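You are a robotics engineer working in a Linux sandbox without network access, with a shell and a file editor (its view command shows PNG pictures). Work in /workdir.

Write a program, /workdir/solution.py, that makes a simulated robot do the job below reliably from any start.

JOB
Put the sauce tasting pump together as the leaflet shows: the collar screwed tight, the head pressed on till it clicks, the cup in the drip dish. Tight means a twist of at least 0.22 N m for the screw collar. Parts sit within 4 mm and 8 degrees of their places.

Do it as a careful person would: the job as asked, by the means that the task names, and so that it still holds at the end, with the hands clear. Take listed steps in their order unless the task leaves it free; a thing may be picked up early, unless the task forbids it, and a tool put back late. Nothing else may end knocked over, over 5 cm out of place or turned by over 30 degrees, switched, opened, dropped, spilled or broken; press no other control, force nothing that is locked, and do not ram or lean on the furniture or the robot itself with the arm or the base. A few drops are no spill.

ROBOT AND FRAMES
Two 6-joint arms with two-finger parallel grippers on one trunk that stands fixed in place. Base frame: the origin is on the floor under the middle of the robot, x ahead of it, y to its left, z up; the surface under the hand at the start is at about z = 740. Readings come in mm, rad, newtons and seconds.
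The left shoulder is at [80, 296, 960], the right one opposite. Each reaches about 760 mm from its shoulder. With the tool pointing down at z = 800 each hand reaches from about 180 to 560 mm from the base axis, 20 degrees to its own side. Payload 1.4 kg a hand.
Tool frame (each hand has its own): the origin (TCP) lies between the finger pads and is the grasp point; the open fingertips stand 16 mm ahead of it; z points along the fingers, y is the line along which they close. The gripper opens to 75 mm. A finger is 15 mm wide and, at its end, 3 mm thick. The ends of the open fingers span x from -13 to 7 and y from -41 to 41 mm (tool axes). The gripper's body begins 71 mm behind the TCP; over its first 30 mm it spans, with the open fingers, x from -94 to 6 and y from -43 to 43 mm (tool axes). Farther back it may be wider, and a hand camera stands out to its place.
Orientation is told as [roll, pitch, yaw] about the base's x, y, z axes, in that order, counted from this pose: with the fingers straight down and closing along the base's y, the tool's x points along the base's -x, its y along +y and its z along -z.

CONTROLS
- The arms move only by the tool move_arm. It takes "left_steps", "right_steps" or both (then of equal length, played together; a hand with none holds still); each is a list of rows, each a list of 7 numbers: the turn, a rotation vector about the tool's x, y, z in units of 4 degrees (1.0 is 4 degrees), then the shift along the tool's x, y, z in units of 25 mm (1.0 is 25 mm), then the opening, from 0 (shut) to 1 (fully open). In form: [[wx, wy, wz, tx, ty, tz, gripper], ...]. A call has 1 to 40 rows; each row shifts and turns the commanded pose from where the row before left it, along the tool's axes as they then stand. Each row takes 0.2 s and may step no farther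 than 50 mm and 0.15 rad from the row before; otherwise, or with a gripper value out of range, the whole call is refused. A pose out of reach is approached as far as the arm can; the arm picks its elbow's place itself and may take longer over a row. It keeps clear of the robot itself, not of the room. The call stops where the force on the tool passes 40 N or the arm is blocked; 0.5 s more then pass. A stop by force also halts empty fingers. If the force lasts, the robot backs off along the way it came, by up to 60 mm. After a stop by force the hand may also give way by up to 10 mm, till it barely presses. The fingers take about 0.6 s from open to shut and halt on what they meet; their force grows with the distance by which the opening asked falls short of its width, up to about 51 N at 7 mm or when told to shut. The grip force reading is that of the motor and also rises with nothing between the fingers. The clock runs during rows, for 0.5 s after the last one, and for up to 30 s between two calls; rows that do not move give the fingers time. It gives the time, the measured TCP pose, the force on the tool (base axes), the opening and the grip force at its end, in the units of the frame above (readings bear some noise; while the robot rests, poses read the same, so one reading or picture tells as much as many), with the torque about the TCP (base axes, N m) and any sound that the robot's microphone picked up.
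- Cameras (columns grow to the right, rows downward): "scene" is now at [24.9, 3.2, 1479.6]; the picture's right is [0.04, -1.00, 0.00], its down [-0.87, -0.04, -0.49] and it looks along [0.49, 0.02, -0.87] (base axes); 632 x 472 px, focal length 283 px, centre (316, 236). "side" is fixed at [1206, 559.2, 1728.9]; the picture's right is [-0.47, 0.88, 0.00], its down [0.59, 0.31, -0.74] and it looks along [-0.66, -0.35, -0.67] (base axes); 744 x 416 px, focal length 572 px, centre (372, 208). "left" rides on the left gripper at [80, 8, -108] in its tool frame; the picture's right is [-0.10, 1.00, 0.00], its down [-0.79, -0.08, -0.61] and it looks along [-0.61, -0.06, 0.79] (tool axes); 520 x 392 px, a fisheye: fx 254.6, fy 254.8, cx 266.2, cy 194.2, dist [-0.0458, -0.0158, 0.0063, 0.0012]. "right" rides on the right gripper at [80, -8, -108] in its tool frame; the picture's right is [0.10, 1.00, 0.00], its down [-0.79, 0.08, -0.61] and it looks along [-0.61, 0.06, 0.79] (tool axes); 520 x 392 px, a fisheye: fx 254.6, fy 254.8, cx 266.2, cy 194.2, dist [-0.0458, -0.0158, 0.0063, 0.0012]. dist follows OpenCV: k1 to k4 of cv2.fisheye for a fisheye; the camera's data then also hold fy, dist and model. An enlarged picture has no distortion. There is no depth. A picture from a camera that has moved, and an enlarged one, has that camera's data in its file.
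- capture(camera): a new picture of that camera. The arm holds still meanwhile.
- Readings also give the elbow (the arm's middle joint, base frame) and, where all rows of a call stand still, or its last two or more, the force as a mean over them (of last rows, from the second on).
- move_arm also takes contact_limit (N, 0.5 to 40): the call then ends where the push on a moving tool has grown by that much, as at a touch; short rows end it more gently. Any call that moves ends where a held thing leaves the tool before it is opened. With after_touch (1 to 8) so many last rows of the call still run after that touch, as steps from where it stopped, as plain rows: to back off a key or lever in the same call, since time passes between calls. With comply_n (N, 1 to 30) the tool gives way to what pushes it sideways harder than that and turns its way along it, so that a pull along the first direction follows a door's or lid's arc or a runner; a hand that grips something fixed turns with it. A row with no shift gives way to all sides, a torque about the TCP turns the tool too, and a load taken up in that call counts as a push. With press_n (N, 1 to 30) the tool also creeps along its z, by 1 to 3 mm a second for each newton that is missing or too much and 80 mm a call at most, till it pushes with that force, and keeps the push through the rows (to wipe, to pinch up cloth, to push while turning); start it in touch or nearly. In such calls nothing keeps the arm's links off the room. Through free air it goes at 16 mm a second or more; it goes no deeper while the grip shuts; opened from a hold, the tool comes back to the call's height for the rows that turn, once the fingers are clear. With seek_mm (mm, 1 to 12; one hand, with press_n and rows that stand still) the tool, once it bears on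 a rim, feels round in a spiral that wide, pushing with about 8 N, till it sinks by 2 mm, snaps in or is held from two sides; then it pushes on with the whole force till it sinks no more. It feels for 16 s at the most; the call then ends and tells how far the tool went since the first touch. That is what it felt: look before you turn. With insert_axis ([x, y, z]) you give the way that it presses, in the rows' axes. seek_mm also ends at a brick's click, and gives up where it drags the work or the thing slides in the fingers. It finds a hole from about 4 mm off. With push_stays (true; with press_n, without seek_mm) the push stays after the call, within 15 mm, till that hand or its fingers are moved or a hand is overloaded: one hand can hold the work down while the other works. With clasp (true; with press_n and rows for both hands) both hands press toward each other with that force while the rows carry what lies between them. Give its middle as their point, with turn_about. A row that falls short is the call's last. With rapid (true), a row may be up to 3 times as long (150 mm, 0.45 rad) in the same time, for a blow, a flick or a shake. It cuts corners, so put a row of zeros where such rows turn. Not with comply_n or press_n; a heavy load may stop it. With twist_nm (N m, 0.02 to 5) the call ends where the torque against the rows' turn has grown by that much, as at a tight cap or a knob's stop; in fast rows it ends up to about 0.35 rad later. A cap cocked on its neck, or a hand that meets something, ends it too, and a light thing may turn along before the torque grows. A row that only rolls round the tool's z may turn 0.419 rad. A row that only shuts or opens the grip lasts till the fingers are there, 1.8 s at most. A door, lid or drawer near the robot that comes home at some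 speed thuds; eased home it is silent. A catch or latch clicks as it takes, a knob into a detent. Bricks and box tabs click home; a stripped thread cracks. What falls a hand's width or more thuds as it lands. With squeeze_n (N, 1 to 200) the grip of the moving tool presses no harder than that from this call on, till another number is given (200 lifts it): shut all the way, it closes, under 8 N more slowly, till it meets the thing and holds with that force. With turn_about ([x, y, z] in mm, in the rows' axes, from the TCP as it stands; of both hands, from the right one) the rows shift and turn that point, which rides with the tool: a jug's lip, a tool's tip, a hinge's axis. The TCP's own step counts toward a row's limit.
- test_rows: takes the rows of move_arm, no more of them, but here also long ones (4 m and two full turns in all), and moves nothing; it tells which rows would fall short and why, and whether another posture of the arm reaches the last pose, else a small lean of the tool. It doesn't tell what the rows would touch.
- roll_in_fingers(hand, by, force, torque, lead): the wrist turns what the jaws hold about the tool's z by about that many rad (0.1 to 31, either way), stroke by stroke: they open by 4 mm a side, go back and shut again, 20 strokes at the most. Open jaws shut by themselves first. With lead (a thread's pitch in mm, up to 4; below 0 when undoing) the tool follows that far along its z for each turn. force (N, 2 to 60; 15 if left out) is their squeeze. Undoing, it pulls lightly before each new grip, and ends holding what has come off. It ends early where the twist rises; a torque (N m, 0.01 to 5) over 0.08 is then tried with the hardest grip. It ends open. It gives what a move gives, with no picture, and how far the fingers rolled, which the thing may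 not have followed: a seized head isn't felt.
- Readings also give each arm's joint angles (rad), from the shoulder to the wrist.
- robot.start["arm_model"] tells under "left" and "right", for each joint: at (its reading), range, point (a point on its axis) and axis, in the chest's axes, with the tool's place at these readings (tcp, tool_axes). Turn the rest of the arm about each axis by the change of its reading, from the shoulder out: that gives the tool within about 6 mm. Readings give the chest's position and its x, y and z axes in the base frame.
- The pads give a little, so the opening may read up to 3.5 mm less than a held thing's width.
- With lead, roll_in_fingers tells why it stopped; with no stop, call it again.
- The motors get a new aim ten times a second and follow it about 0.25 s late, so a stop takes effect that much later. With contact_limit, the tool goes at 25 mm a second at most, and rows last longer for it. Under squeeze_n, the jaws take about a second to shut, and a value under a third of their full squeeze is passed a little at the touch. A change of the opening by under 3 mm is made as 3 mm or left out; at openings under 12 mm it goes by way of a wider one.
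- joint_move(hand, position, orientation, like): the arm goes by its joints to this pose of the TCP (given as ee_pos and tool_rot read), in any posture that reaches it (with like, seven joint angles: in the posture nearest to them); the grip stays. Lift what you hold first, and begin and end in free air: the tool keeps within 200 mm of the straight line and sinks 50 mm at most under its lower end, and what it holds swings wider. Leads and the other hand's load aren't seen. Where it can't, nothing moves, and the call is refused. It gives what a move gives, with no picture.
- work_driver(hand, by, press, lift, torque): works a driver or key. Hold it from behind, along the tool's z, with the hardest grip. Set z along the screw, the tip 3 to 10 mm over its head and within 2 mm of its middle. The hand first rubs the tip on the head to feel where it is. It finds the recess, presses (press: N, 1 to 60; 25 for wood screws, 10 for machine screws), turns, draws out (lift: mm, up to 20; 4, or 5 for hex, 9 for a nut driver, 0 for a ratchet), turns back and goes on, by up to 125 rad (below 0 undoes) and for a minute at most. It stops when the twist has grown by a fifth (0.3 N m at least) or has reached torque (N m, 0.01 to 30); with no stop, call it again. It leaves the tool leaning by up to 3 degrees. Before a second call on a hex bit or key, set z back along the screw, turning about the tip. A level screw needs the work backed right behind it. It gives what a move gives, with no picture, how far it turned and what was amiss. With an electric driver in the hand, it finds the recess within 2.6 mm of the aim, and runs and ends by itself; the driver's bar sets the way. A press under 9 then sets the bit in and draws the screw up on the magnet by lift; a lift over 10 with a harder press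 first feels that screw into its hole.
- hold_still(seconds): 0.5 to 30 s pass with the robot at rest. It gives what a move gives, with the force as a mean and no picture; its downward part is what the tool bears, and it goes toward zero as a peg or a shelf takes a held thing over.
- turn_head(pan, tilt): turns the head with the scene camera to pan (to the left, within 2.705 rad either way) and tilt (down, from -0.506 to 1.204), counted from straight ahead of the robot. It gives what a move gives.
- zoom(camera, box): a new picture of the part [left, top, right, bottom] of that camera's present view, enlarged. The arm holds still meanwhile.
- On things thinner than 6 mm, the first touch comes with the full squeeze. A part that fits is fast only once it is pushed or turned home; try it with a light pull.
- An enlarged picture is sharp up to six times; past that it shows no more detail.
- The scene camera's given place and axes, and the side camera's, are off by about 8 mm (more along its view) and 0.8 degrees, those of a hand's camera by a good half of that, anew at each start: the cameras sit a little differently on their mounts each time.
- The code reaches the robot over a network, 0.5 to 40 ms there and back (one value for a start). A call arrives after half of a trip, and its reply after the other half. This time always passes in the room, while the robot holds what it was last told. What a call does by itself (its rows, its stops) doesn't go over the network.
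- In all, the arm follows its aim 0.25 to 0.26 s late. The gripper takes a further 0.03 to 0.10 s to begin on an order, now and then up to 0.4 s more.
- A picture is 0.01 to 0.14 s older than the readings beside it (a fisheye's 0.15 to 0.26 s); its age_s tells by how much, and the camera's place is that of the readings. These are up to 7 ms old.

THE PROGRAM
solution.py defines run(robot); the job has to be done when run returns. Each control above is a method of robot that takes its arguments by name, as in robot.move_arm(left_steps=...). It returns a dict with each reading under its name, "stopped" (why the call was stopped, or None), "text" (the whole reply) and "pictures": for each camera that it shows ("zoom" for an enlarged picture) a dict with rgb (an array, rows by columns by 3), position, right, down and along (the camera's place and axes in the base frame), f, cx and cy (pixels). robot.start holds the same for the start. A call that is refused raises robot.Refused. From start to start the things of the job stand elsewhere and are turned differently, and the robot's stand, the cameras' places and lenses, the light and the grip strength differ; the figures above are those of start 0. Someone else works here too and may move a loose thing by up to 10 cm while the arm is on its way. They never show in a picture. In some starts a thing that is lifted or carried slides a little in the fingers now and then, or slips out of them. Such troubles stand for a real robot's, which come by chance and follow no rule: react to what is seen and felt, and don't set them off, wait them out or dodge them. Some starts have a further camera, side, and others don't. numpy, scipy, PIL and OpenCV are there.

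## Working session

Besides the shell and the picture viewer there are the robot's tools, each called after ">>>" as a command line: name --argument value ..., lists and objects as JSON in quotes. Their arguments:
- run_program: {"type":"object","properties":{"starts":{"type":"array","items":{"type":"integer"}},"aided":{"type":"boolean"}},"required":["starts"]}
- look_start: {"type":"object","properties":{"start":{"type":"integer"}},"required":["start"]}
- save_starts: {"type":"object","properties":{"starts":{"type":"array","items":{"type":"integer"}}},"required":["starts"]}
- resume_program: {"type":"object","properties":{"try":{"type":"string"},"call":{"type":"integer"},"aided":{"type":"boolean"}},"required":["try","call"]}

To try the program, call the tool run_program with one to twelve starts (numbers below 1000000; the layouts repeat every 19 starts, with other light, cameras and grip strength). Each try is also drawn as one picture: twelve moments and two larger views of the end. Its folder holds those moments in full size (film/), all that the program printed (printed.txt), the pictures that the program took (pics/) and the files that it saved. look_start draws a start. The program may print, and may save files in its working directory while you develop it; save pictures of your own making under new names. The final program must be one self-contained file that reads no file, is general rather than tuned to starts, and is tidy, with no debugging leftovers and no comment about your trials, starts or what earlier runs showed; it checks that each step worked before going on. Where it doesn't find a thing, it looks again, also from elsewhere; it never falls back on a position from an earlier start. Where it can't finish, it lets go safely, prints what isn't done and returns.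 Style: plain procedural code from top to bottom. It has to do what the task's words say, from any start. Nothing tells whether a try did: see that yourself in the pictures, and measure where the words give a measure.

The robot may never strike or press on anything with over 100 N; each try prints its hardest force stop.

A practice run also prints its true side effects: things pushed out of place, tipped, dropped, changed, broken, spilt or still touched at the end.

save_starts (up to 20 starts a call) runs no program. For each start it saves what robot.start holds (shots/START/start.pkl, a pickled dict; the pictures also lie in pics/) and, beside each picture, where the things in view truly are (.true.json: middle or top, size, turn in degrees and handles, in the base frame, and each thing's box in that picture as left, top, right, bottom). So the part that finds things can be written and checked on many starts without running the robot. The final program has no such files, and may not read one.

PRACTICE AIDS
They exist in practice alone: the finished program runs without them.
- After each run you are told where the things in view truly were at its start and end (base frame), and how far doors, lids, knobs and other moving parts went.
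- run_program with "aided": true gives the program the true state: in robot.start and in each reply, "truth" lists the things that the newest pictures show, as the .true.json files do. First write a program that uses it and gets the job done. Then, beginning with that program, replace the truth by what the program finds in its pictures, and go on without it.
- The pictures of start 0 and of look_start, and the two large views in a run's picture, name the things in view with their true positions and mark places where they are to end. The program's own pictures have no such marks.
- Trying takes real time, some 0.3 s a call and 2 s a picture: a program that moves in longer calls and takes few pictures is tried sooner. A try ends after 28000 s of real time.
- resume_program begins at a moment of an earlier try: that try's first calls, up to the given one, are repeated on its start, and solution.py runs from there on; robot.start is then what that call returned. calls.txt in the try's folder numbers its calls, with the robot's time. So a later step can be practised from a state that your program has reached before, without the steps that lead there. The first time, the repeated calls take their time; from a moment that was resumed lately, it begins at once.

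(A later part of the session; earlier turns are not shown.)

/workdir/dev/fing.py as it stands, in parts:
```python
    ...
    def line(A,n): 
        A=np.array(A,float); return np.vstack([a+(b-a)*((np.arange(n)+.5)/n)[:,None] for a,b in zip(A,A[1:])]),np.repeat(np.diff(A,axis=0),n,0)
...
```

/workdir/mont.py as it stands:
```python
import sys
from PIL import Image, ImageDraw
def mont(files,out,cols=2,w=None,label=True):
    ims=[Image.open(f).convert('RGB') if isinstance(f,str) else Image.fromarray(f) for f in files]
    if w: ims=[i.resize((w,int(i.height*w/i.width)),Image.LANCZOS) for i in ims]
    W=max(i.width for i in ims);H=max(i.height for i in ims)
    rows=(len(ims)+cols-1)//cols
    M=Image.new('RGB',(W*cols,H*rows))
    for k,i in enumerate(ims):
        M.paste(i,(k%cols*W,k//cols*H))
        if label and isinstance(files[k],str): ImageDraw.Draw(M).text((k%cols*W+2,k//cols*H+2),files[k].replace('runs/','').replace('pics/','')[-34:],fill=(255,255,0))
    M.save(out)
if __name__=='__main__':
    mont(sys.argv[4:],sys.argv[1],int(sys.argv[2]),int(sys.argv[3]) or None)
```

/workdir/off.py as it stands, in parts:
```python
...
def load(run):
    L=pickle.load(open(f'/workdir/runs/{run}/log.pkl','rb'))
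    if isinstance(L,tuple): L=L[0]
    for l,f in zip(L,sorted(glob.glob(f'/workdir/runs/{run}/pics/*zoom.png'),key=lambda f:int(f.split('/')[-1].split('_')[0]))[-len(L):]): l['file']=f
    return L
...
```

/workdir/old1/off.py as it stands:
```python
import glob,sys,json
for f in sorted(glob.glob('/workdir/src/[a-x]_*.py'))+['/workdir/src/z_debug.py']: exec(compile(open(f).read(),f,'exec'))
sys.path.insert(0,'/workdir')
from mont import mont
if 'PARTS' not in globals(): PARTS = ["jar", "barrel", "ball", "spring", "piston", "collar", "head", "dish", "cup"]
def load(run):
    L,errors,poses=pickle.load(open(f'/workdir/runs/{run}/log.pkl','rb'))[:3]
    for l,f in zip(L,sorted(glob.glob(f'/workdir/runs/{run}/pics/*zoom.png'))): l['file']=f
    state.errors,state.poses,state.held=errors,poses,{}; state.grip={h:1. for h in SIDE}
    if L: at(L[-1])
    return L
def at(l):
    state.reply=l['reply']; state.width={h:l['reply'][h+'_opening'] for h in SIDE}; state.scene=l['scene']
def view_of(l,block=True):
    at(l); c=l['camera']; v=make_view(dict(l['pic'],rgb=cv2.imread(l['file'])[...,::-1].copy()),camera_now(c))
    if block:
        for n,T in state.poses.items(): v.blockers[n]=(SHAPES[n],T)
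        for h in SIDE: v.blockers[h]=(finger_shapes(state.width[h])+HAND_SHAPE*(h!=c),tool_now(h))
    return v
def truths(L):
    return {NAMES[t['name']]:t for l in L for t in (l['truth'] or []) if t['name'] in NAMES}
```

```bash
cd /workdir; cat src/i_hand.py; cat src/y_dev.py src/y_drop.py src/y_dropcup.py; cat src/z_debug.py
```

```text
# ---------------------------------------------------------------- taking and setting down

def slip_allowance(name):
    """How a held part may have slid in the fingers since it was seen."""
    root = lever(spot(state.known[name]) - [0, 0, 8]) * [1 * DEG, 4 * DEG, 2 * DEG, 2, 0.5, 2]
    return root @ root.T


def follow_slide(view, name):
    """Tries how a held part may have slid and swung in the fingers, and takes over what fits the view clearly better."""
    tool = apparent(view, state.held[name])
    turn = np.kron(np.eye(2), tool[:3, :3])
    cov = 2 * turn @ slip_allowance(name) @ turn.T + spread(0.3, 0.3, 0.3, 0.3)
    slips = [shift(*(slide * way + 8 * UP)) @ spin("y", swing * DEG) @ shift(z=-8) for slide in range(0, 29, 7)
             for way in (UP, -tool[2, :3] * [1, 0, 1]) for swing in (0, -12, 12, -24, 24, -36, 36)]
    fits = [sight(view, name, tool @ slip @ state.known[name], cov) for slip in slips[7:]]
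    best = max(fits, key=lambda fit: fit.quality * min(fit.share + 0.7, 1))
    note("slide", best.quality, fits[0].quality, motion_between(state.known[name], inv(tool) @ best.T) / ([DEG] * 3 + [1] * 3))
    if best.quality > max(fits[0].quality, good_fit(name)) + 0.1:
        state.known[name] = inv(tool) @ best.T
        loosen(name, 3 * slip_allowance(name))
    return recognise(view, name, slip_allowance(name))


def still_held(name):
    """Whether a part is seen or felt between the fingers."""
    hand = state.held[name]
    if state.width[hand] < min(state.hold.least - 1, 4):
        return False
    view = photograph(hand, middle_of(name), size_of(name) + 22)
    if recognise(view, name, slip_allowance(name), strict=0.1) or follow_slide(view, name):
        return True
    command("hold_still", seconds=2)
    return state.width[hand] > 4


def close_on(name, plan):
    """Closes the fingers on a part by the planned grasp, looking at it on the way down."""
    hand, state.hold = plan.hand, plan.hold
    set_fingers(hand, plan.hold.opening)
    travel(OTHER[hand], PARKED)
    travel(hand, solve_joints(hand, shift(z=LIFT) @ pose_of(name) @ plan.grasp))
    look_about(hand, middle_of(name), name)
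    for height in (LIFT, 35, 14):
        reach(hand, shift(z=height) @ pose_of(name) @ plan.grasp, 1.0)
        view = photograph(hand, middle_of(name), size_of(name) + 10 + height / 3)
        if recognise(view, name, nudge_allowance(name, height / 20), strict=-0.06 * (height < LIFT)) is False:
            if not over_seat(name):
                point = middle_of(name)
                state.mistaken.append((name, state.rest.get(name)))
                forget(name)
                locate(name, [photograph(hand, point, 130)])
            raise Trouble(f"the {name} is not where it was")
        if pick_costs(name, hand, plan.hold, (pose_of(name) @ plan.grasp)[None], obstacles()) > 2 * HOPELESS:
            raise Trouble(f"the fingers have no room at the {name}")
    reach(hand, shift(z=12) @ pose_of(name) @ plan.grasp)
    missing = lower(hand, pose_of(name) @ plan.grasp)
    note("take: missing", missing, "lag", lag(hand)[3:])
    if missing > 4 + (name == "ball"):
        raise Trouble(f"the fingers do not get down to the {name}")
    if -lag(hand)[5] > 5:
        shove(hand, -0.6 * lag(hand))
    elif missing < -1.5:
        reach(hand, pose_of(name) @ plan.grasp, 1.0)
    recognise(photograph(hand, middle_of(name), size_of(name) + 10), name)
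    set_fingers(hand, 0, plan.hold.squeeze)
    note("width", state.width[hand], "force", state.reply[hand + "_grip_force"])
    if not plan.hold.least < state.width[hand] < plan.hold.width + 3:
        raise Trouble(f"the fingers missed the {name}")
    held = inv(tool_now(hand)) @ pose_of(name)
    note("grasp off", motion_between(EYE, held @ plan.grasp) / ([DEG] * 3 + [1] * 3))
    state.held[name] = hand
    state.fallen.discard(name)
    assume(name, shift(y=-spot(held @ plan.grasp)[1]) @ held, np.zeros((6, 6)))
    loosen(name, slip_allowance(name) + spread(1.5, 1.5, 0.3, 0.3, [0, 0, 8] - spot(held)))


def over_seat(name):
    return name in state.known and norm((middle_of(name) - spot(seat_of(name), *MIDDLES[name]))[:2]) < 25


def lift_clear(name):
    """Lifts a held part clear of the table, or of its seat."""
    to_hover = seat_of(name)[2, 3] + SEATS[name].fall + SEATS[name].entry + HOVER - pose_of(name)[2, 3]
    rise(state.held[name], max(to_hover if over_seat(name) else TABLE + LIFT + 20 - middle_of(name)[2], 5))


def loosen_grip(hand):
    set_fingers(hand, max(state.width[hand] + RELEASE, state.hold.width + RELEASE - 1, 14))


def let_go(name):
    hand, T = state.held[name], pose_of(name)
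    relax(hand)
    loosen_grip(hand)
    forget(name)
    assume(name, T, spread(2, 2, 2, 2, T[:3, :3] @ MIDDLES[name]))
    withdraw(hand, 50)


def easiest_goal(name, goals, entry):
    """The one of these poses to which the hand can bring its part most easily as it holds it now."""
    hand = state.held[name]
    costs = seating_costs(name, hand, state.hold, goals @ inv(state.known[name]), entry, obstacles())
    note("goal cost", costs.min())
    if costs.min() > HOPELESS:
        raise NoWay(f"the {name} lies badly in the fingers")
    return goals[costs.argmin()]


def hover(name, goals, entry):
    """Brings a held part high over the easiest of these poses and sees how it lies in the fingers. Returns that pose."""
    hand, goal = state.held[name], easiest_goal(name, goals, entry)
    q = solve_joints(hand, shift(z=entry + HOVER + np.array([24, 12, 0])) @ goal @ inv(state.known[name]))
    easy = (joint_slack(hand, q) > 0.03) & (clearance(hand, q, hand_balls(state.width[hand]), obstacles(), PARKED) > 12)
    travel(OTHER[hand], PARKED)
    travel(hand, q[np.argmax([*easy[:2], True])])
    if not still_held(name):
        raise Trouble(f"the {name} slipped away")
    return easiest_goal(name, goal[None], entry)


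def set_down(name, places):
    """Puts a held part on the table at one of these places."""
    hand, goal = state.held[name], hover(name, places, 15)
    reach(hand, shift(z=15) @ goal @ inv(state.known[name]))
    lower(hand, shift(z=-4) @ goal @ inv(state.known[name]))
    let_go(name)
    state.finder[name] = "scene"
    if not recognise(photograph(hand, middle_of(name), size_of(name) + 25), name, nudge_allowance(name, 4)):
        forget(name)


def fetch(name):
    """Gets a part into a hand that can fit it, by way of another place on the table if need be."""
    for _ in range(4):
        if over_seat(name) and not maybe_askew(name):
            park()
        else:
            check_table(name)
        plan, direct = plan_carry(name)
        note("plan", plan.hand, direct, plan.cost, plan.hold.width, np.degrees(np.arccos(-(pose_of(name) @ plan.grasp)[2, 2])))
        state.failed.append((name, plan.hand, pose_of(name) @ plan.grasp))
        close_on(name, plan)
        lift_clear(name)
        if not still_held(name):
            raise Trouble(f"the {name} slipped away")
        if direct:
            return
        set_down(name, turned_copies(name, plan.goal))
    raise Trouble(f"the {name} cannot be turned to suit its seat")


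# ---------------------------------------------------------------- fitting

def watch(name, cameras, point):
    """Measures by sight how a held part stands to the things that it goes onto."""
    seen, marks = set(), LANDMARKS.get(name, [SEATS[name].on])
    for camera in cameras:
        view = photograph(camera, point, 70)
        for thing in (*marks, name):
            allowance = slip_allowance(name) if thing == name else nudge_allowance(thing, 0.5)
            if thing in seen:
                recognise(view, thing)
            elif recognise(view, thing, allowance):
                seen.add(thing)
            elif thing in (marks[0], name) and recognise(view, thing, 16 * allowance, strict=0.05):
                seen.add(thing)
    return name in seen and len(seen) > 1


def tool_over_seat(name, turn, height):
    """The tool's pose that holds a part so high over its place of release; the collar starts over the piston's stem."""
    T = shift(z=SEATS[name].fall + height) @ seat_of(name) @ turn
    if name == "collar" and height > 20:
        T[:2, 3] = spot(pose_of("piston"), z=66)[:2]
    return T @ inv(state.known[name])


def post_observer(name, turn, point):
    """Brings the free hand's camera to where it sees a point from the side. Returns the cameras that look on."""
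    hand = state.held[name]
    own = unit((point - spot(camera_now(hand))) * [1, 1, 0])
    directions = carry(spin("z", np.radians([55, 90, 125, -55, -90, -125])), [own - 0.5 * UP])[:, 0]
    coming = [solve_joints(hand, tool_over_seat(name, turn, h)) for h in (SEATS[name].entry / 2, -STROKE * (name == "head"))]
    with suppress(NoWay):
        look_from(OTHER[hand], point, directions, 170, 20, coming)
        return hand, OTHER[hand]
    return hand, "scene"


def press_head():
    """Pushes the head straight down till it clicks; the soft arm pushes the harder the farther its aim is ahead."""
    hand = state.held["head"]
    set_fingers(hand, 0, 199)
    start = tool_now(hand)
    while not state.clicked and -lag(hand)[5] < 120 and state.reply[hand + "_contact_force"][2] < 36:
        motion, trail = 0.9 * way_to(hand, shift(z=tool_now(hand)[2, 3] - start[2, 3]) @ start), lag(hand)
        shove(hand, motion + 5 * (trail / -trail[5] if -trail[5] > 14 else np.r_[0, 0, 0, -UP]))
    note("press", lag(hand)[3:], state.reply[hand + "_contact_force"], state.clicked)
    for _ in range(8):
        if norm(lag(hand)[3:]) > 5:
            shove(hand, -0.6 * lag(hand))
    if not state.clicked:
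        raise Trouble("the head does not click")


def line_up(name, turn, cameras, point, heights):
    """Holds a part at these heights in turn till both cameras see it right over its seat."""
    hand = state.held[name]
    for k, height in enumerate(heights):
        reach(hand, tool_over_seat(name, turn, height), 0.5)
        if not watch(name, cameras, point):
            raise Trouble(f"the {name} cannot be lined up with the {SEATS[name].on}")
        off = motion_between(pose_of(name), tool_over_seat(name, turn, height) @ state.known[name])
        note("off", off / ([DEG] * 3 + [1] * 3))
        if k and norm(off[3:5]) < 0.7 and norm(off[:3]) < 2 * DEG:
            break
    reach(hand, tool_over_seat(name, turn, heights[-1] - 1), 0.4)


def fit_part(name):
    """Brings a held part over its seat, lines it up by sight, lowers it till it bears and lets go."""
    hand, place = state.held[name], SEATS[name]
    if name == "collar":
        assume("piston", seat_of("piston"), spread(2, 2, 1, 1.5))
    turn = inv(shift(z=place.fall) @ seat_of(name)) @ hover(name, release_poses(name), place.entry)
    mouth = spot(seat_of(name)) + (place.fall + place.entry) * UP
    cameras = post_observer(name, turn, mouth + 10 * UP)
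    line_up(name, turn, cameras, mouth + 10 * UP, place.entry + np.array([HOVER, 7, 5, 5, 5]))
    if name == "collar":
        if lower(hand, tool_over_seat(name, turn, 21)) > 1:
            raise Trouble("the collar does not pass over the piston's stem")
        line_up(name, turn, cameras, spot(seat_of(name), z=15), (14, 11, 11))
    lower(hand, tool_over_seat(name, turn, -place.sink))
    note("fit: lag", lag(hand)[3:])
    watch(name, cameras, mouth if place.fall or name == "head" else mouth - 0.3 * place.entry * UP)
    off = motion_between(shift(z=place.fall) @ seat_of(name) @ turn, pose_of(name))
    note("fit: off", off / ([DEG] * 3 + [1] * 3))
    if off[5] > {"head": 12.5, "ball": 6, "spring": 10}.get(name, place.slack + 1) or norm(off[3:5]) > 7:
        raise Trouble(f"the {name} is stuck short of its seat")
    if name == "head":
        press_head()
    let_go(name)


def inspect(name, *others):
    """Looks at a fitted part and at what it sits on from two sides, or down the barrel. Returns whether it is there."""
    base, sightings, sunk = "collar" if name == "head" else SEATS[name].on, 0, SEATS[name].fall > 0
    loosen(base, nudge_allowance(base, 3 if sunk else 0.7))
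    for attempt, hand in enumerate([*SIDE] * 2):
        point = spot(pose_of(base), z=105) if sunk or name == "barrel" else middle_of(name)
        direction = (0, 0, -1) if sunk else (0.7 - 0.25 * attempt * (attempt > 1), -0.7 * SIDE[hand], -0.7)
        with suppress(NoWay):
            if sunk:
                travel(OTHER[hand], PARKED)
            look_from(hand, point, [direction], 150 if sunk else 190)
            view = photograph(hand, point, 35 if sunk else 60 if name == "barrel" else 85)
            recognise(view, base)
            if sunk:
                assume(name, seat_of(name), spread(2, 30, 1.2, 1.5))
                sightings += bool(recognise(view, name, strict=0.3 if name == "ball" else 0.08))
            else:
                seen = recognise(view, name) or recognise(view, name, spread(5, 5, 4, 8))
                sightings += bool(seen and (name == "cup" or colour_share(view, name, apparent(view, name)) > 0.35))
            for other in others:
                recognise(view, other)
        if sightings == 2 - sunk:
            break
    return sightings > 0


def is_seated(name):
    """Whether a part is seen to sit right; the head is on once it has clicked."""
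    if name in state.held or not over_seat(name):
        return False
    if name == "head" and state.clicked:
        return True
    if not inspect(name):
        forget(name)
        return False
    off, place = inv(seat_of(name)) @ pose_of(name), SEATS[name]
    note("in seat", motion_between(EYE, off) / ([DEG] * 3 + [1] * 3))
    return (name != "head" and abs(spot(off, *MIDDLES[name])[2] - MIDDLES[name][2]) < place.slack
            and norm(spot(off)[:2]) < (2 + 0.5 * state.tries if name == "collar" else 7) and off[2, 2] > np.cos(place.lean))


def straight_pose(name):
    """Where a fitted part would stand in the very middle of its seat, the head upright with its spout to the dish."""
    T = pose_of(name)
    if name == "head":
        return axes(np.r_[spot(pose_of("collar"))[:2], T[2, 3]], -pose_of("stand")[:3, 0], UP)
    height = 100 if name == "barrel" else 0
    return shift(*(spot(seat_of(name), z=height) - spot(T, z=height))[:2]) @ T


def straighten(name):
    """Slides the barrel or the cup to the middle of its seat, or sets the head straight."""
    limit = {"barrel": 1.2, "cup": 2.4, "head": 2.0}[name]
    for attempt in range(4):
        loosen(name, nudge_allowance(name, 2) + spread(2 * (name == "head"), 0, 0, 0))
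        if not inspect(name):
            raise Trouble(f"the {name} is no longer in its place")
        goal = straight_pose(name)
        off = motion_between(pose_of(name), goal)
        note("misplaced", name, off / ([DEG] * 3 + [1] * 3))
        if max(norm(off[3:]), norm(off[:3]) / (2 * DEG)) < limit * (1 + 0.25 * attempt):
            return
        plan = best_carry(name, picks(name, pose_of(name)), goal[None], 0)
        if not plan:
            raise Trouble(f"no hand can set the {name} straight")
        plan.grasp = shift(z=2.5 * (name == "barrel")) @ plan.grasp
        close_on(name, plan)
        for _ in range(2):
            if still_held(name):
                reach(plan.hand, straight_pose(name) @ inv(state.known[name]), 0.4)
        let_go(name)
    raise Trouble(f"the {name} does not stay straight")


real_run, real_insist, ALL = run, insist, list(STEPS)
def insist(step,*arguments):
    k=[i for i,s in enumerate(ALL) if s[1] is step and tuple(s[2:])==arguments and i>=state.at][0]; state.at=k+1
    mark(f"{k} {ALL[k][0]}")
    try: real_insist(step,*arguments)
    finally:
        if k==0 and "stand" in state.known: against_truth()
        elif arguments: out("    truth",{n:(t["centre"],t["tilt"],t["yaw"]) for n,t in state.robot.truth.items() if n in(arguments[0],SEATS[arguments[0]].on)})
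        save()
def run(robot):
    global begin
    robot=Spy(robot); t0=time.time(); state.at=0
    if robot.start["t"]>0:
        state.at=first=int(resume(robot).split()[0]); state.at=first; STEPS[:first]=[]; begin=lambda robot:None
    try: real_run(robot)
    except Exception: print("CRASH",traceback.format_exc()[-400:])
    mark("99 end"); save(); print("calls",robot.calls,"pics",len(LOG),"real",round(time.time()-t0),"cpu",round(time.process_time()))
real_hover=hover; DROPS={}; R=np.random.default_rng()
def hover(name,goals,entry):
    if DROPS.get(name,0)<=0: return real_hover(name,goals,entry)
    DROPS[name]-=1
    hand=state.held[name]; goal=easiest_goal(name,goals,entry)
    q=solve_joints(hand, shift(z=entry+HOVER+12)@goal@inv(state.known[name]))
    travel(OTHER[hand],PARKED)
    way=route(hand,q); k=R.integers(len(way))
    for s in way[:k]: sweep(hand,s)
    start,end=solve_joints(hand,state.aim[hand]),as_read(hand,way[k])
    poses=links(hand,np.linspace(start,end,21))[-1]
    pace=np.abs([norm(motion_between(A,B).reshape(2,3),axis=1) for A,B in zip(poses,poses[1:])]).max(0)
    count=int(20*max(pace[0]/0.13,pace[1]/38))+3
    aims=links(hand,start+eased(count)[:,None]*(end-start))[-1][:min(R.integers(2,count+1),40)]
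    poses=np.array([state.aim[hand],*aims]); steps=inv(poses[:-1])@poses[1:]
    g=np.full(len(steps),state.grip[hand]); g[-2:]=min((state.hold.width+14)/75,1)
    rows=np.column_stack([Rotation.from_matrix(steps[:,:3,:3]).as_rotvec()/(4*DEG),steps[:,:3,3]/25,g])
    command("move_arm",**{hand+"_steps":rows.tolist()}); state.aim[hand]=reading(hand); state.grip[hand]=g[-1]
    print("    drop",name,np.round(middle_of(name)),round(pose_of(name)[2,2],1),"call",state.robot.calls)
    set_fingers(hand,0,10); state.robot.hold_still(seconds=1); command("hold_still",seconds=1)
    t=[t for t in state.robot.r.capture(camera="scene").get("truth",[]) if NAMES.get(t["name"])==name]; state.robot.calls+=1
    print("      ->",t and (t[0]["centre"],t[0]["tilt"]))
    state.tries=0
    raise Trouble("dropped")
real_run, real_insist, ALL = run, insist, list(STEPS)
def insist(step,*arguments):
    k=[i for i,s in enumerate(ALL) if s[1] is step and tuple(s[2:])==arguments and i>=state.at][0]; state.at=k+1
    mark(f"{k} {ALL[k][0]}")
    try: real_insist(step,*arguments)
    finally:
        if k==0 and "stand" in state.known: against_truth()
        elif arguments: out("    truth",{n:(t["centre"],t["tilt"],t["yaw"]) for n,t in state.robot.truth.items() if n in(arguments[0],SEATS[arguments[0]].on)})
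        save()
def run(robot):
    global begin
    robot=Spy(robot); t0=time.time(); state.at=0
    if robot.start["t"]>0:
        state.at=first=int(resume(robot).split()[0]); state.at=first; STEPS[:first]=[]; begin=lambda robot:None
    try: real_run(robot)
    except Exception: print("CRASH",traceback.format_exc()[-400:])
    mark("99 end"); save(); print("calls",robot.calls,"pics",len(LOG),"real",round(time.time()-t0),"cpu",round(time.process_time()))
real_hover=hover; DROPS={}; R=np.random.default_rng()
def hover(name,goals,entry):
    if DROPS.get(name,0)<=0: return real_hover(name,goals,entry)
    DROPS[name]-=1
    hand=state.held[name]; goal=easiest_goal(name,goals,entry)
    q=solve_joints(hand, shift(z=entry+HOVER+12)@goal@inv(state.known[name]))
    travel(OTHER[hand],PARKED)
    way=route(hand,q); k=R.integers(len(way))
    for s in way[:k]: sweep(hand,s)
    start,end=solve_joints(hand,state.aim[hand]),as_read(hand,way[k])
    poses=links(hand,np.linspace(start,end,21))[-1]
    pace=np.abs([norm(motion_between(A,B).reshape(2,3),axis=1) for A,B in zip(poses,poses[1:])]).max(0)
    count=int(20*max(pace[0]/0.13,pace[1]/38))+3
    aims=links(hand,start+eased(count)[:,None]*(end-start))[-1][:min(R.integers(2,count+1),40)]
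    poses=np.array([state.aim[hand],*aims]); steps=inv(poses[:-1])@poses[1:]
    g=np.full(len(steps),state.grip[hand]); g[-2:]=min((state.hold.width+14)/75,1)
    rows=np.column_stack([Rotation.from_matrix(steps[:,:3,:3]).as_rotvec()/(4*DEG),steps[:,:3,3]/25,g])
    command("move_arm",**{hand+"_steps":rows.tolist()}); state.aim[hand]=reading(hand); state.grip[hand]=g[-1]
    print("    drop",name,np.round(middle_of(name)),round(pose_of(name)[2,2],1),"call",state.robot.calls)
    set_fingers(hand,0,10); state.robot.hold_still(seconds=1); command("hold_still",seconds=1)
    t=[t for t in state.robot.r.capture(camera="scene").get("truth",[]) if NAMES.get(t["name"])==name]; state.robot.calls+=1
    print("      ->",t and (t[0]["centre"],t[0]["tilt"]))
    state.tries=0
    raise Trouble("dropped")
DROPS.update(cup=5,dish=2)
STEPS[:]=[STEPS[0],*STEPS[12:14],STEPS[15]]
import pickle, time, traceback
np.set_printoptions(precision=2, suppress=True, linewidth=170)
LOG = []
NAMES = {"square pump jar": "jar", "pump barrel": "barrel", "valve ball": "ball", "pump spring": "spring", "pump piston": "piston",
         "screw collar": "collar", "pump head": "head", "drip dish": "dish", "tasting cup": "cup", "pump stand": "stand",
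         "drying board": "board", "pump leaflet": "leaflet"}
def truth_pose(t):
    n = NAMES[t["name"]]; c = np.array(t["centre"]); yaw = t["yaw"] * DEG; tilt = t["tilt"] * DEG
    if n == "stand": return shift(c[0], c[1], 740) @ spin("z", yaw + 90 * DEG) @ shift(33)
    if n == "board": return shift(c[0], c[1], 740) @ spin("z", yaw + 90 * DEG)
    if n == "leaflet": return shift(c[0], c[1], 740) @ spin("z", yaw + 90 * DEG) @ shift(-92)
    if n == "ball": return shift(*c)
    if n == "head": return shift(*c) @ spin("z", yaw - 90 * DEG) @ shift(-28.3, 0, -16)
    if tilt > 0.8: return shift(*c) @ spin("z", yaw - 90 * DEG) @ spin("y", tilt) @ shift(z=-t["size"][2] / 2)
    return shift(*c) @ spin("z", yaw) @ shift(z=-t["size"][2] / 2)
def draw(view, items, scale=1, gamma=0.8):
    im = cv2.resize((255 * (view.rgb / 255.) ** gamma).astype(np.uint8), None, fx=scale, fy=scale, interpolation=cv2.INTER_CUBIC)
    for name, T, *col in items:
        for u in project(view, carry(T, visible_edges(view, name, T)[0])):
            cv2.circle(im, tuple(int(round(((a + .5) * scale - .5) * 16)) for a in u), 13, col[0] if col else (255, 0, 255), -1, cv2.LINE_AA, 4)
    return im
import copy
def snapshot():
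    d={k:copy.deepcopy(v) for k,v in vars(state).items() if k not in("robot","reply","lenses","hold")}; d["hold"]=Record(**{**vars(getattr(state,"hold",Record())),"grasps":None})
    d["reply"]={a:b for a,b in state.reply.items() if a not in("pictures","truth")}; d["doubt"]=d["doubt"].astype(np.float64)
    return d
def restore(d):
    state.squeezing={h:False for h in SIDE}; state.clicked=False; state.rest={}; state.mistaken=[]; state.last_seen={}; state.fallen=set()
    for k,v in d.items(): setattr(state,k,copy.deepcopy(v))
VERBOSE=True
def report(view,name,T,cov,fit):
    m=motion_between(T,fit.T); m[3:]=spot(fit.T,*MIDDLES.get(name,(0,0,0)))-spot(T,*MIDDLES.get(name,(0,0,0)))
    if LOG: LOG[-1].setdefault("fits",[]).append((name,T,fit.T,fit.quality))
    if VERBOSE: out(f"      #{len(LOG)-1} {view.camera[0]} {name} q{fit.quality:.2f} sh{fit.share:.2f} s{surprise(T,cov,fit.T):.0f} d{np.round(m[:3]/DEG,1)}{np.round(m[3:],1)}")
class Spy:
    def __init__(self, robot): self.r = robot; self.start = robot.start; self.Refused = robot.Refused; self.calls = 0; self.truth = {NAMES[t['name']]: t for t in robot.start.get('truth', []) if t['name'] in NAMES}
    def __getattr__(self, name):
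        def f(**k):
            r = getattr(self.r, name)(**k); self.calls += 1
            for t in r.get("truth", []):
                if t["name"] in NAMES: self.truth[NAMES[t["name"]]] = t
            if name == "zoom":
                p = r["pictures"]["zoom"]
                LOG.append(dict(camera=k["camera"], call=self.calls, pic={a: b for a, b in p.items() if a != "rgb"}, truth=r.get("truth"), state=snapshot()))
            elif r.get("stopped") or "out of reach" in r["text"] or "heard" in r["text"]:
                out("   !!", self.calls, name, r.get("stopped"), [l for l in r["text"].split("\n") if "reach" in l or "heard" in l])
            return r
        return f
MARKS=[]
OUT=[]
def out(*a): OUT.append(" ".join(map(str,a)))
def note(*a):
    if a[0] in("TROUBLE",): print("   ",state.robot.calls if hasattr(state,"robot") else "",*a)
    out("   ",*[round(float(x),2) if isinstance(x,(float,np.floating)) else x for x in a])
def mark(label):
    MARKS.append(dict(label=label,call=state.robot.calls,t=state.reply["t"],state=snapshot(),lenses={c:{**l,"rgb":np.zeros(l["rgb"].shape[:2]+(0,))} for c,l in state.lenses.items()},truth=dict(state.robot.truth)))
    out(f"== {label} at call {state.robot.calls} t {state.reply['t']:.0f}")
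def resume(robot):
    import glob
    for f in sorted(glob.glob("/workdir/runs/*/marks.pkl"))[::-1]:
        for m in pickle.load(open(f,"rb")):
            if abs(m["t"]-robot.start["t"])<1.5 and norm(np.subtract(m["state"]["reply"]["left_ee_pos"],robot.start["left_ee_pos"]))<1.5 and norm(np.subtract(m["state"]["reply"]["right_ee_pos"],robot.start["right_ee_pos"]))<1.5:
                restore(m["state"]); state.robot=robot; state.lenses=m["lenses"]; robot.calls=m["call"]; robot.truth={**m["truth"],**robot.truth}; take_reply(dict(robot.start,stopped=None))
                out("resumed",f,m["label"]); return m["label"]
    raise SystemExit(f"no mark for t={robot.start['t']}")
def save():
    open("out.txt","w").write("\n".join(OUT)+"\n"); pickle.dump(LOG, open("log.pkl", "wb")); pickle.dump(MARKS, open("marks.pkl", "wb"))
def against_truth():
    out("   off truth:",{n:np.round(middle_of(n)-spot(truth_pose(t),*MIDDLES[n])).tolist() for n,t in state.robot.truth.items() if n in state.known and n!="leaflet"})
def resume_log(robot, run):
    l=[l for l in pickle.load(open(f"/workdir/runs/{run}/log.pkl","rb")) if l["state"]["reply"]["t"]<=robot.start["t"]+.01][-1]
    restore(l["state"]); state.robot=robot; state.lenses=pickle.load(open("/workdir/runs/018_start0/marks.pkl","rb"))[0]["lenses"]; state.aim={}; take_reply(dict(robot.start,stopped=None))
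TRACE=[]
```

```bash
cd /workdir; grep -n "take: missing -0.24" -B14 -A22 runs/041_start133/out.txt | cut -c1-190; sed -n 478,495p runs/041_start133/calls.txt | cut -c1-260
```

```text
236-      #113 s collar q0.89 sh1.00 s0 d[-0.   0.  -0.2][-0.1 -0.   0.1]
237-      #113 s head q0.84 sh1.00 s0 d[-0.   0.  -0.1][-0.1 -0.1  0.1]
238-      #114 s stand q0.84 sh0.92 s2 d[ 0.  -0.2 -0.1][ 1.   0.2 -1.5]
239-      #115 l stand q0.77 sh0.85 s1 d[-0.   0.3  0.2][-0.8 -0.7 -1.2]
240-      #116 r stand q0.76 sh0.85 s0 d[-0.1  0.1 -0.1][-0.2  0.  -0.9]
241-    search round cup 1.06 3 [350.6   61.02 760.69] [0.   0.01 1.  ]
242-      #116 l cup q0.81 sh1.00 s0 d[-1.2  1.   0. ][0.2 2.5 0.1]
243-      #116 r cup q0.69 sh1.00 s1 d[-0.1 -0.1 -0. ][ 0.5 -1.4 -2. ]
244-      #117 s cup q0.65 sh1.00 s1 d[ 0.3 -0.7  0.4][ 0.3 -0.6  0.1]
245-    plan left True 0.08 44 12.41
246-      #118 l stand q0.71 sh0.77 s1 d[0.2 0.1 0.1][ 0.8  1.3 -0.9]
247-      #119 l cup q0.63 sh1.00 s1 d[ 0.3 -0.1 -1. ][-1.1 -0.9  1.3]
248-      #120 l cup q0.59 sh1.00 s1 d[0.5 0.2 0.1][-0.9 -0.2  1. ]
249-      #121 l cup q0.62 sh1.00 s2 d[0.3 0.5 0.1][-0.8 -0.3  0.4]
250:    take: missing -0.24 lag [ 0.52  1.41 -1.24]
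251-      #122 l cup q0.61 sh1.00 s1 d[ 0.2  0.4 -0.7][-0.1  0.4  0.3]
252-    width 36.0 force 15.3
253-    grasp off [ 0.24  0.01  0.12 -0.84 -1.17 -2.98]
254-   !! 491 move_arm None ['heard: crack']
255-      #123 l cup q0.57 sh0.84 s4 d[-0.5 -0.6 -0. ][ 5.9  1.3 -3. ]
256-    goal cost 0.03
257-    TROUBLE dropped
258-      #125 s jar q0.76 sh1.00 s0 d[-0.  0. -0.][ 0.1 -0.1 -0.2]
259-      #125 s barrel q0.71 sh1.00 s0 d[ 0.  -0.   0.1][-0.  -0.   0.2]
260-      #125 s ball q0.77 sh1.00 s0 d[ 0.  -0.   0.1][ 0.1 -0.3  0. ]
261-      #125 s spring q0.60 sh1.00 s0 d[0. 0. 0.][-0.1 -0.1  0.1]
262-      #125 s piston q0.89 sh1.00 s0 d[ 0.  0. -0.][ 0.   0.  -0.1]
263-      #125 s collar q0.89 sh1.00 s0 d[-0. -0.  0.][-0.  -0.1  0. ]
264-      #125 s head q0.85 sh1.00 s0 d[0. 0. 0.][-0.  -0.   0.1]
265-      #126 s board q0.73 sh0.29 s1 d[-0.  -0.1 -0.1][-0.3 -0.4  0.1]
266-      #126 s stand q0.88 sh0.92 s2 d[-0.  -0.1 -0.2][ 0.7  0.1 -1.4]
267-      #126 s barrel q0.75 sh1.00 s0 d[-0.   0.   0.1][-0.2 -0.1  0.4]
268-      #126 s head q0.80 sh0.98 s0 d[-0.1  0.1  0.1][0.1 0.  0.1]
269-      #127 l board q0.82 sh0.17 s1 d[0.1 0.3 0.2][-1.   0.7 -0.8]
270-      #127 l stand q0.76 sh0.85 s1 d[0.2 0.  0.1][-0.3 -0.6 -0.8]
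271-      #127 l barrel q0.81 sh1.00 s0 d[-0.4 -0.5 -0. ][-0.3  0.2  0.4]
272-      #127 l head q0.65 sh0.51 s1 d[ 0.1  0.  -0.2][ 1.1 -0.5 -0. ]
478 719.4 s zoom
479 720.8 s move_arm
480 721.8 s hold_still
481 721.8 s zoom
482 722.8 s move_arm
483 723.6 s move_arm
484 724.3 s move_arm
485 725.0 s move_arm
486 725.8 s move_arm
487 726.5 s move_arm
488 727.5 s hold_still
489 727.6 s zoom
490 730.9 s move_arm
491 733.3 s move_arm
492 734.3 s hold_still
493 734.3 s zoom
494 737.6 s move_arm
495 742.2 s move_arm
```

```bash
cd /workdir; for r in runs/04[01]_start*; do echo $r; grep -h "width" $r/out.txt | tr -s ' ' | tr '\n' ';'; echo; done; for r in runs/039_start*; do echo $r; sed -n '/== 13/,$p' $r/out.txt | grep -h "width" | tr -s ' ' | tr '\n' ';'; echo; done
```

```text
runs/040_start130
 width 59.7 force 14.8; width 51.3 force 15.1;
runs/040_start131
 width 59.5 force 13.2; width 59.5 force 14.6; width 67.5 force 15.5; width 67.9 force 10.2; width 67.9 force 12.0; width 67.6 force 10.7; width 67.5 force 16.0; width 67.5 force 16.2; width 67.5 force 17.3;
runs/040_start132
 width 51.5 force 14.1; width 51.2 force 13.5; width 59.5 force 13.7; width 38.9 force 4.3; width 38.8 force 4.7; width 36.6 force 5.1;
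runs/040_start133
 width 59.8 force 12.4; width 59.4 force 13.0; width 51.5 force 14.4; width 39.2 force 3.9; width 39.2 force 3.5; width 40.3 force 2.7;
runs/040_start135
 width 59.5 force 14.9; width 59.7 force 14.0; width 59.5 force 13.5; width 38.4 force 4.2; width 38.4 force 4.5;
runs/040_start136
 width 59.5 force 14.1; width 59.5 force 12.7; width 38.9 force 4.3; width 39.0 force 4.7; width 38.9 force 3.3; width 38.5 force 4.5;
runs/041_start130
 width 59.4 force 15.7; width 59.4 force 14.0; width 59.4 force 14.5; width 39.3 force 3.3; width 36.9 force 8.8; width 31.8 force 3.6; width 39.0 force 4.0; width 39.0 force 3.7; width 39.3 force 4.0; width 39.3 force 4.3; width 39.0 force 4.4;
runs/041_start131
 width 59.5 force 13.3; width 59.5 force 13.9; width 51.2 force 12.4; width 39.3 force 3.6; width 37.8 force 4.3; width 36.7 force 5.8; width 35.0 force 21.2; width 39.0 force 2.8; width 36.8 force 4.4; width 39.6 force 3.0;
runs/041_start133
 width 59.4 force 13.3; width 59.8 force 9.9; width 59.4 force 12.7; width 35.3 force 3.4; width 38.5 force 4.3; width 38.9 force 4.2; width 36.0 force 15.3; width 31.0 force 15.9; width 38.2 force 2.2; width 36.7 force 4.5; width 36.4 force 4.4;
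runs/041_start135
 width 59.5 force 13.8; width 59.5 force 13.1; width 59.5 force 15.7; width 36.9 force 5.1; width 38.9 force 4.0; width 38.6 force 3.8; width 38.9 force 4.3; width 38.8 force 5.1; width 40.0 force 2.7; width 38.8 force 4.4; width 38.4 force 7.5;
runs/041_start137
 width 59.2 force 12.1; width 59.5 force 13.6;
runs/041_start138
 width 51.6 force 15.8; width 59.4 force 15.6; width 51.6 force 14.9; width 37.5 force 7.6; width 39.3 force 3.9; width 37.8 force 4.1; width 37.2 force 7.6; width 36.6 force 5.2; width 39.0 force 3.1;
runs/039_start105

runs/039_start115

runs/039_start116
 width 39.4 force 4.4; width 36.6 force 6.4; width 38.8 force 4.6;
runs/039_start117
 width 37.1 force 5.1; width 37.8 force 4.3; width 38.4 force 2.8;
runs/039_start118
 width 37.2 force 4.2;
runs/039_start124
 width 39.0 force 3.2;
runs/039_start127
 width 38.6 force 4.5; width 38.4 force 2.9; width 39.3 force 2.9;
runs/039_start96
 width 39.2 force 3.1;
```

```bash
cd /workdir; cat > /tmp/cg.py <<'E'
import pickle,sys,glob
exec(open('/workdir/off.py').read())
for r in sys.argv[1:]:
    L=pickle.load(open(f'/workdir/runs/{r}/log.pkl','rb'))
    last=None; line=[]
    for i,l in enumerate(L):
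        s=l['state']
        if 'cup' in s['held']:
            h=s['held']['cup']; rp=s['reply']
            item=f"{l['call']}:{rp[h+'_opening']:.1f}/{rp[h+'_grip_force']:.1f}"
            line.append(item)
        elif line:
            print(r,' '.join(line[:12])); line=[]
    if line: print(r,' '.join(line[:12]))
E
python /tmp/cg.py 041_start133 041_start131 041_start130 041_start138 039_start116 039_start117 2>&1 | cut -c1-230; ls runs/041_start133
```

```text
041_start133 323:36.0/6.7
041_start133 388:38.5/4.2
041_start133 443:38.9/4.8
041_start133 493:33.1/7.3
041_start133 551:30.6/7.0
041_start133 629:38.2/2.2
041_start133 685:37.1/4.5 689:37.1/4.1
041_start133 748:36.4/5.5 752:36.4/4.9 765:36.4/5.0 767:36.4/4.9 778:36.4/5.0 780:36.4/4.7 800:36.4/5.3 802:36.4/5.1
041_start131 346:39.3/4.0
041_start131 409:38.0/4.9
041_start131 460:36.7/6.0
041_start131 518:33.7/7.1
041_start131 580:39.0/3.6
041_start131 648:36.8/4.5 652:36.8/4.5 657:36.8/4.2 659:36.8/4.1 671:36.8/3.9 673:36.8/4.4 685:36.8/4.7 687:36.8/3.9 708:36.8/4.2 710:36.8/3.8
041_start131 759:39.8/3.5 764:39.8/3.9
041_start130 370:39.3/3.7
041_start130 439:36.3/6.4
041_start130 504:31.8/4.4
041_start130 571:39.3/4.2
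041_start130 633:39.0/4.7
041_start130 694:39.3/4.6 697:39.3/4.4
041_start130 757:39.3/4.8 761:39.3/4.5 771:39.3/4.0 773:39.3/4.6 777:39.3/4.5 779:39.3/4.2 791:39.3/4.7 793:39.3/3.9 812:39.3/4.1 814:39.3/4.2
041_start130 869:39.0/4.5 878:39.0/4.0
041_start138 340:37.2/6.0
041_start138 402:39.3/4.1
041_start138 466:37.8/5.2
041_start138 522:36.9/4.9
041_start138 599:36.6/5.0
041_start138 658:39.0/3.0 662:39.0/3.6 675:39.0/3.5 677:39.0/3.2 688:39.0/3.3 690:39.0/3.9 696:39.0/3.7 698:39.0/3.2 701:39.0/3.1 703:39.0/3.0 711:39.0/3.3 713:39.0/2.8
039_start116 1386:39.4/4.4 1389:39.4/4.4 1397:39.4/4.3 1410:39.4/4.4 1412:39.4/4.4 1419:39.4/4.6 1421:39.4/4.7 1442:39.4/4.3 1444:39.4/4.4
039_start116 1500:36.6/5.2 1512:36.6/5.5
039_start116 1570:38.8/5.2 1582:38.8/5.2
039_start117 1432:37.1/4.6 1438:37.1/4.9 1445:37.1/4.6 1447:37.1/4.7 1459:37.1/4.7 1461:37.1/4.7 1473:37.1/4.7 1475:37.1/4.7 1490:37.1/5.0 1492:37.1/4.5
039_start117 1565:37.8/4.3 1577:37.8/4.8
039_start117 1633:38.4/3.3 1638:38.4/3.6
calls.txt
film
film.png
log.pkl
marks.pkl
out.txt
pics
printed.txt
solution.py
```

```bash
cd /workdir; for r in runs/04[01]_start*; do echo $r; grep -hE "plan|width" $r/out.txt | awk '/plan/{p=$5" tilt"$6} /width/{if (p ~ /^(44|37) /) printf "%s -> %s/%s; ", p,$2,$4}'; echo; done; cat src/y_cup.py src/y_grip.py
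```

```text
runs/040_start130

runs/040_start131

runs/040_start132
44 tilt14.94 -> 38.9/4.3; 44 tilt40.64 -> 38.8/4.7; 44 tilt40.64 -> 36.6/5.1; 
runs/040_start133
44 tilt25.08 -> 39.2/3.9; 44 tilt44.43 -> 39.2/3.5; 44 tilt24.64 -> 40.3/2.7; 
runs/040_start135
44 tilt25.83 -> 38.4/4.2; 44 tilt19.29 -> 38.4/4.5; 
runs/040_start136
44 tilt18.86 -> 38.9/4.3; 44 tilt19.21 -> 39.0/4.7; 44 tilt37.92 -> 38.9/3.3; 44 tilt37.92 -> 38.5/4.5; 
runs/041_start130
44 tilt39.36 -> 39.3/3.3; 44 tilt24.13 -> 36.9/8.8; 37 tilt14.08 -> 31.8/3.6; 44 tilt34.32 -> 39.0/4.0; 44 tilt36.17 -> 39.0/3.7; 44 tilt2.9 -> 39.3/4.0; 44 tilt23.5 -> 39.3/4.3; 44 tilt23.5 -> 39.0/4.4; 
runs/041_start131
44 tilt20.29 -> 39.3/3.6; 44 tilt16.46 -> 37.8/4.3; 44 tilt36.85 -> 36.7/5.8; 44 tilt22.97 -> 35.0/21.2; 44 tilt35.29 -> 39.0/2.8; 44 tilt20.64 -> 36.8/4.4; 44 tilt20.64 -> 39.6/3.0; 
runs/041_start133
44 tilt49.67 -> 35.3/3.4; 44 tilt19.95 -> 38.5/4.3; 44 tilt20.83 -> 38.9/4.2; 44 tilt12.41 -> 36.0/15.3; 37 tilt8.18 -> 31.0/15.9; 44 tilt30.7 -> 38.2/2.2; 44 tilt19.88 -> 36.7/4.5; 44 tilt33.35 -> 36.4/4.4; 
runs/041_start135
44 tilt16.07 -> 36.9/5.1; 44 tilt4.01 -> 38.9/4.0; 44 tilt2.92 -> 38.6/3.8; 44 tilt9.31 -> 38.9/4.3; 44 tilt7.09 -> 38.8/5.1; 44 tilt29.79 -> 40.0/2.7; 44 tilt39.59 -> 38.8/4.4; 44 tilt39.59 -> 38.4/7.5; 
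runs/041_start137

runs/041_start138
44 tilt14.98 -> 37.5/7.6; 44 tilt34.74 -> 39.3/3.9; 44 tilt1.51 -> 37.8/4.1; 44 tilt29.91 -> 37.2/7.6; 44 tilt17.85 -> 36.6/5.2; 44 tilt15.46 -> 39.0/3.1; 
real_set=set_fingers
MODE=[None]
def set_fingers(hand, opening, squeeze=200):
    if squeeze!=6.01: return real_set(hand,opening,squeeze)
    W=[]
    for o,s in MODE[0]:
        real_set(hand,o,s); W.append(f"{state.width[hand]}/{state.reply[hand+'_grip_force']}")
    out("W",*W); MODE.append(" ".join(W))
def run(robot):
    robot=Spy(robot); begin(robot); survey(); name="cup"
    GRIPS["cup"]=[grip(44,(32,35),(-2,7),6.01,stop=33)]
    modes={"P39":[(48,200),(43.5,200),(39,200)],"P40.5":[(48,200),(44.3,200),(40.5,200)],"P38":[(47,200),(38,200)]}
    for k in range(9):
        label=list(modes)[k%3]; MODE[:]=[modes[label]]; want=(20,54)[k%2]; n0=len(OUT)
        globals()["drawbacks"]=lambda name,hand,start,grasps: np.abs(np.degrees(np.arccos(-(start@grasps)[:,2,2]))-want)/20
        try:
            check_table(name); start=pose_of(name)
            plan=best_carry(name,picks(name,start),turned_copies(name,start),15)
            if not plan: print(label,"no plan"); continue
            close_on(name,plan); hand=plan.hand; g=lambda:f"{state.width[hand]}/{state.reply[hand+'_grip_force']}"
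            lift_clear(name); w=[g()]; ok=still_held(name); h0=state.known[name]; q=joints_now(hand)
            for _ in range(2): travel(hand,PARKED); travel(hand,q)
            w.append(g()); ok2=still_held(name); m=motion_between(h0,state.known[name])
            print(label,hand,round(np.degrees(np.arccos(-(start@plan.grasp)[2,2]))),MODE[1:],*w,ok,ok2,"slip",round(norm(m[:3])/DEG,1),round(norm(m[3:]),1))
            set_down(name,turned_copies(name,start))
        except Trouble as t: print(label,want,MODE[1:],"TROUBLE",str(t)[:90]); recover()
        for o in OUT[n0:]:
            if "!!" in o: print(o[:40],o[-18:])
        for n in list(state.held):
            with suppress(Trouble): put_aside(n)
        save()
        if any("crack" in o for o in OUT): break
    park(); save()
def run(robot):
    begin(Spy(robot))
    try:
        aided_survey(); against_truth()
        for h in SIDE: calibrate(h); against_truth()
        for yaw,tilt in ((-60,-30),(30,-30),(-110,10)):
            T=shift(360,80,900)@spin("z",yaw*DEG)@spin("y",tilt*DEG)@DOWN
            q=solve_joints("left",T); print(joint_slack("left",q)); travel("right",PARKED); travel("left",q)
            c=spot(tool_now("left"),-20,0,-70); photograph("scene",c,150)
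            for d,o in (((0,1,0),75),((.6,1,-.3),20),((0,1,-.8),75)):
                look_from("right",c,[d],330); set_fingers("left",o); photograph("right",c,160)
    except Exception: traceback.print_exc()
    pickle.dump(LOG, open("log.pkl", "wb"))
```

```bash
cd /workdir; for f in $(grep -lE "^(P39|S4|P38|S[0-9])" runs/*/printed.txt); do echo $f; head -30 $f | cut -c1-200; done
```

```text
runs/036_start64/printed.txt
P39 right 20 ['47.7/0.1 43.8/0.9 38.9/3.7'] 38.9/2.8 38.9/3.4 True True slip 0.6 0.1
   !! 116 move_arm stopped in row 2 (rig he measured one []
P40.5 right 54 ['47.9/0.1 44.1/1.3 39.0/4.7'] 39.0/4.7 39.0/5.0 True True slip 0.1 0.1
P38 right 20 ['47.0/0.0 38.0/1.8'] 38.0/2.2 38.0/1.5 True True slip 1.3 2.8
   !! 256 move_arm stopped in row 3 (rig e ['heard: crack']
runs/036_start65/printed.txt
P39 right 20 ['48.0/0.2 44.5/0.1 37.8/5.7'] 38.0/5.6 37.8/6.2 True True slip 0.2 0.2
   !! 116 move_arm stopped in row 3 (rig he measured one []
P40.5 left 54 ['48.0/0.0 44.0/0.8 39.8/3.6'] 39.8/3.9 39.8/3.6 True True slip 0.1 0.4
   !! 196 move_arm stopped in row 2 (lef he measured one []
P38 20 ['46.8/0.1 38.5/3.6'] TROUBLE the right arm was stopped: stopped in row 9 (right hand): the held thing left the tool; th
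   !! 279 move_arm stopped in row 9 (rig he measured one []
P39 right 54 ['48.2/0.1 43.5/0.5 38.8/1.5'] 38.8/0.6 38.8/0.6 True True slip 0.1 0.7
   !! 333 move_arm stopped in row 3 (rig he measured one []
   !! 335 move_arm stopped in row 2 (rig e ['heard: crack']
runs/036_start66/printed.txt
P39 right 20 ['48.1/0.1 44.1/0.1 38.0/3.8'] 38.0/4.3 38.0/3.7 True True slip 0.4 0.1
   !! 108 move_arm stopped in row 2 (rig he measured one []
P40.5 left 54 ['48.1/0.0 44.1/1.0 39.9/3.6'] 39.9/3.6 39.9/3.5 True True slip 2.3 1.9
P38 right 20 ['47.0/0.0 37.8/5.0'] 37.8/5.2 37.8/5.2 True True slip 2.6 0.5
   !! 235 move_arm stopped in row 2 (rig he measured one []
P39 right 54 ['47.9/0.1 43.9/0.0 38.2/3.4'] 38.2/3.3 38.2/3.4 True True slip 0.7 1.0
   !! 305 move_arm stopped in row 2 (rig he measured one []
P40.5 right 20 ['48.3/0.1 44.3/0.1 40.9/0.0'] 40.9/0.1 40.9/0.0 True False slip 0.0 0.0
P40.5 20 ['48.3/0.1 44.3/0.1 40.9/0.0'] TROUBLE the cup slipped away
   !! 373 move_arm stopped in row 3 (rig e ['heard: crack']
runs/036_start67/printed.txt
P39 right 20 ['47.6/0.1 43.7/0.3 37.7/5.0'] 37.7/5.4 37.7/5.1 True True slip 2.4 0.5
P40.5 right 54 ['47.6/0.0 44.7/0.0 39.3/1.9'] 39.3/2.9 39.3/2.0 True True slip 0.6 0.5
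P38 right 20 ['47.5/0.0 37.7/5.9'] 37.7/6.3 37.7/6.2 True True slip 1.1 0.2
   !! 259 move_arm stopped in row 3 (rig he measured one []
P39 right 54 ['47.7/0.1 43.7/0.1 39.1/2.5'] 39.1/2.4 39.1/2.3 True True slip 0.3 0.4
   !! 338 move_arm stopped in row 3 (rig he measured one []
P40.5 right 20 ['48.2/0.1 44.2/0.4 39.1/3.9'] 39.1/4.1 39.1/3.9 True True slip 0.8 0.1
P38 right 53 ['47.0/0.1 38.8/5.0'] 38.8/5.3 38.8/4.0 True True slip 2.5 0.5
P39 right 20 ['47.7/0.1 44.7/0.7 39.2/0.1'] 39.3/0.5 39.3/0.2 True True slip 0.7 0.3
   !! 570 move_arm None ['heard: crack'] e ['heard: crack']
```

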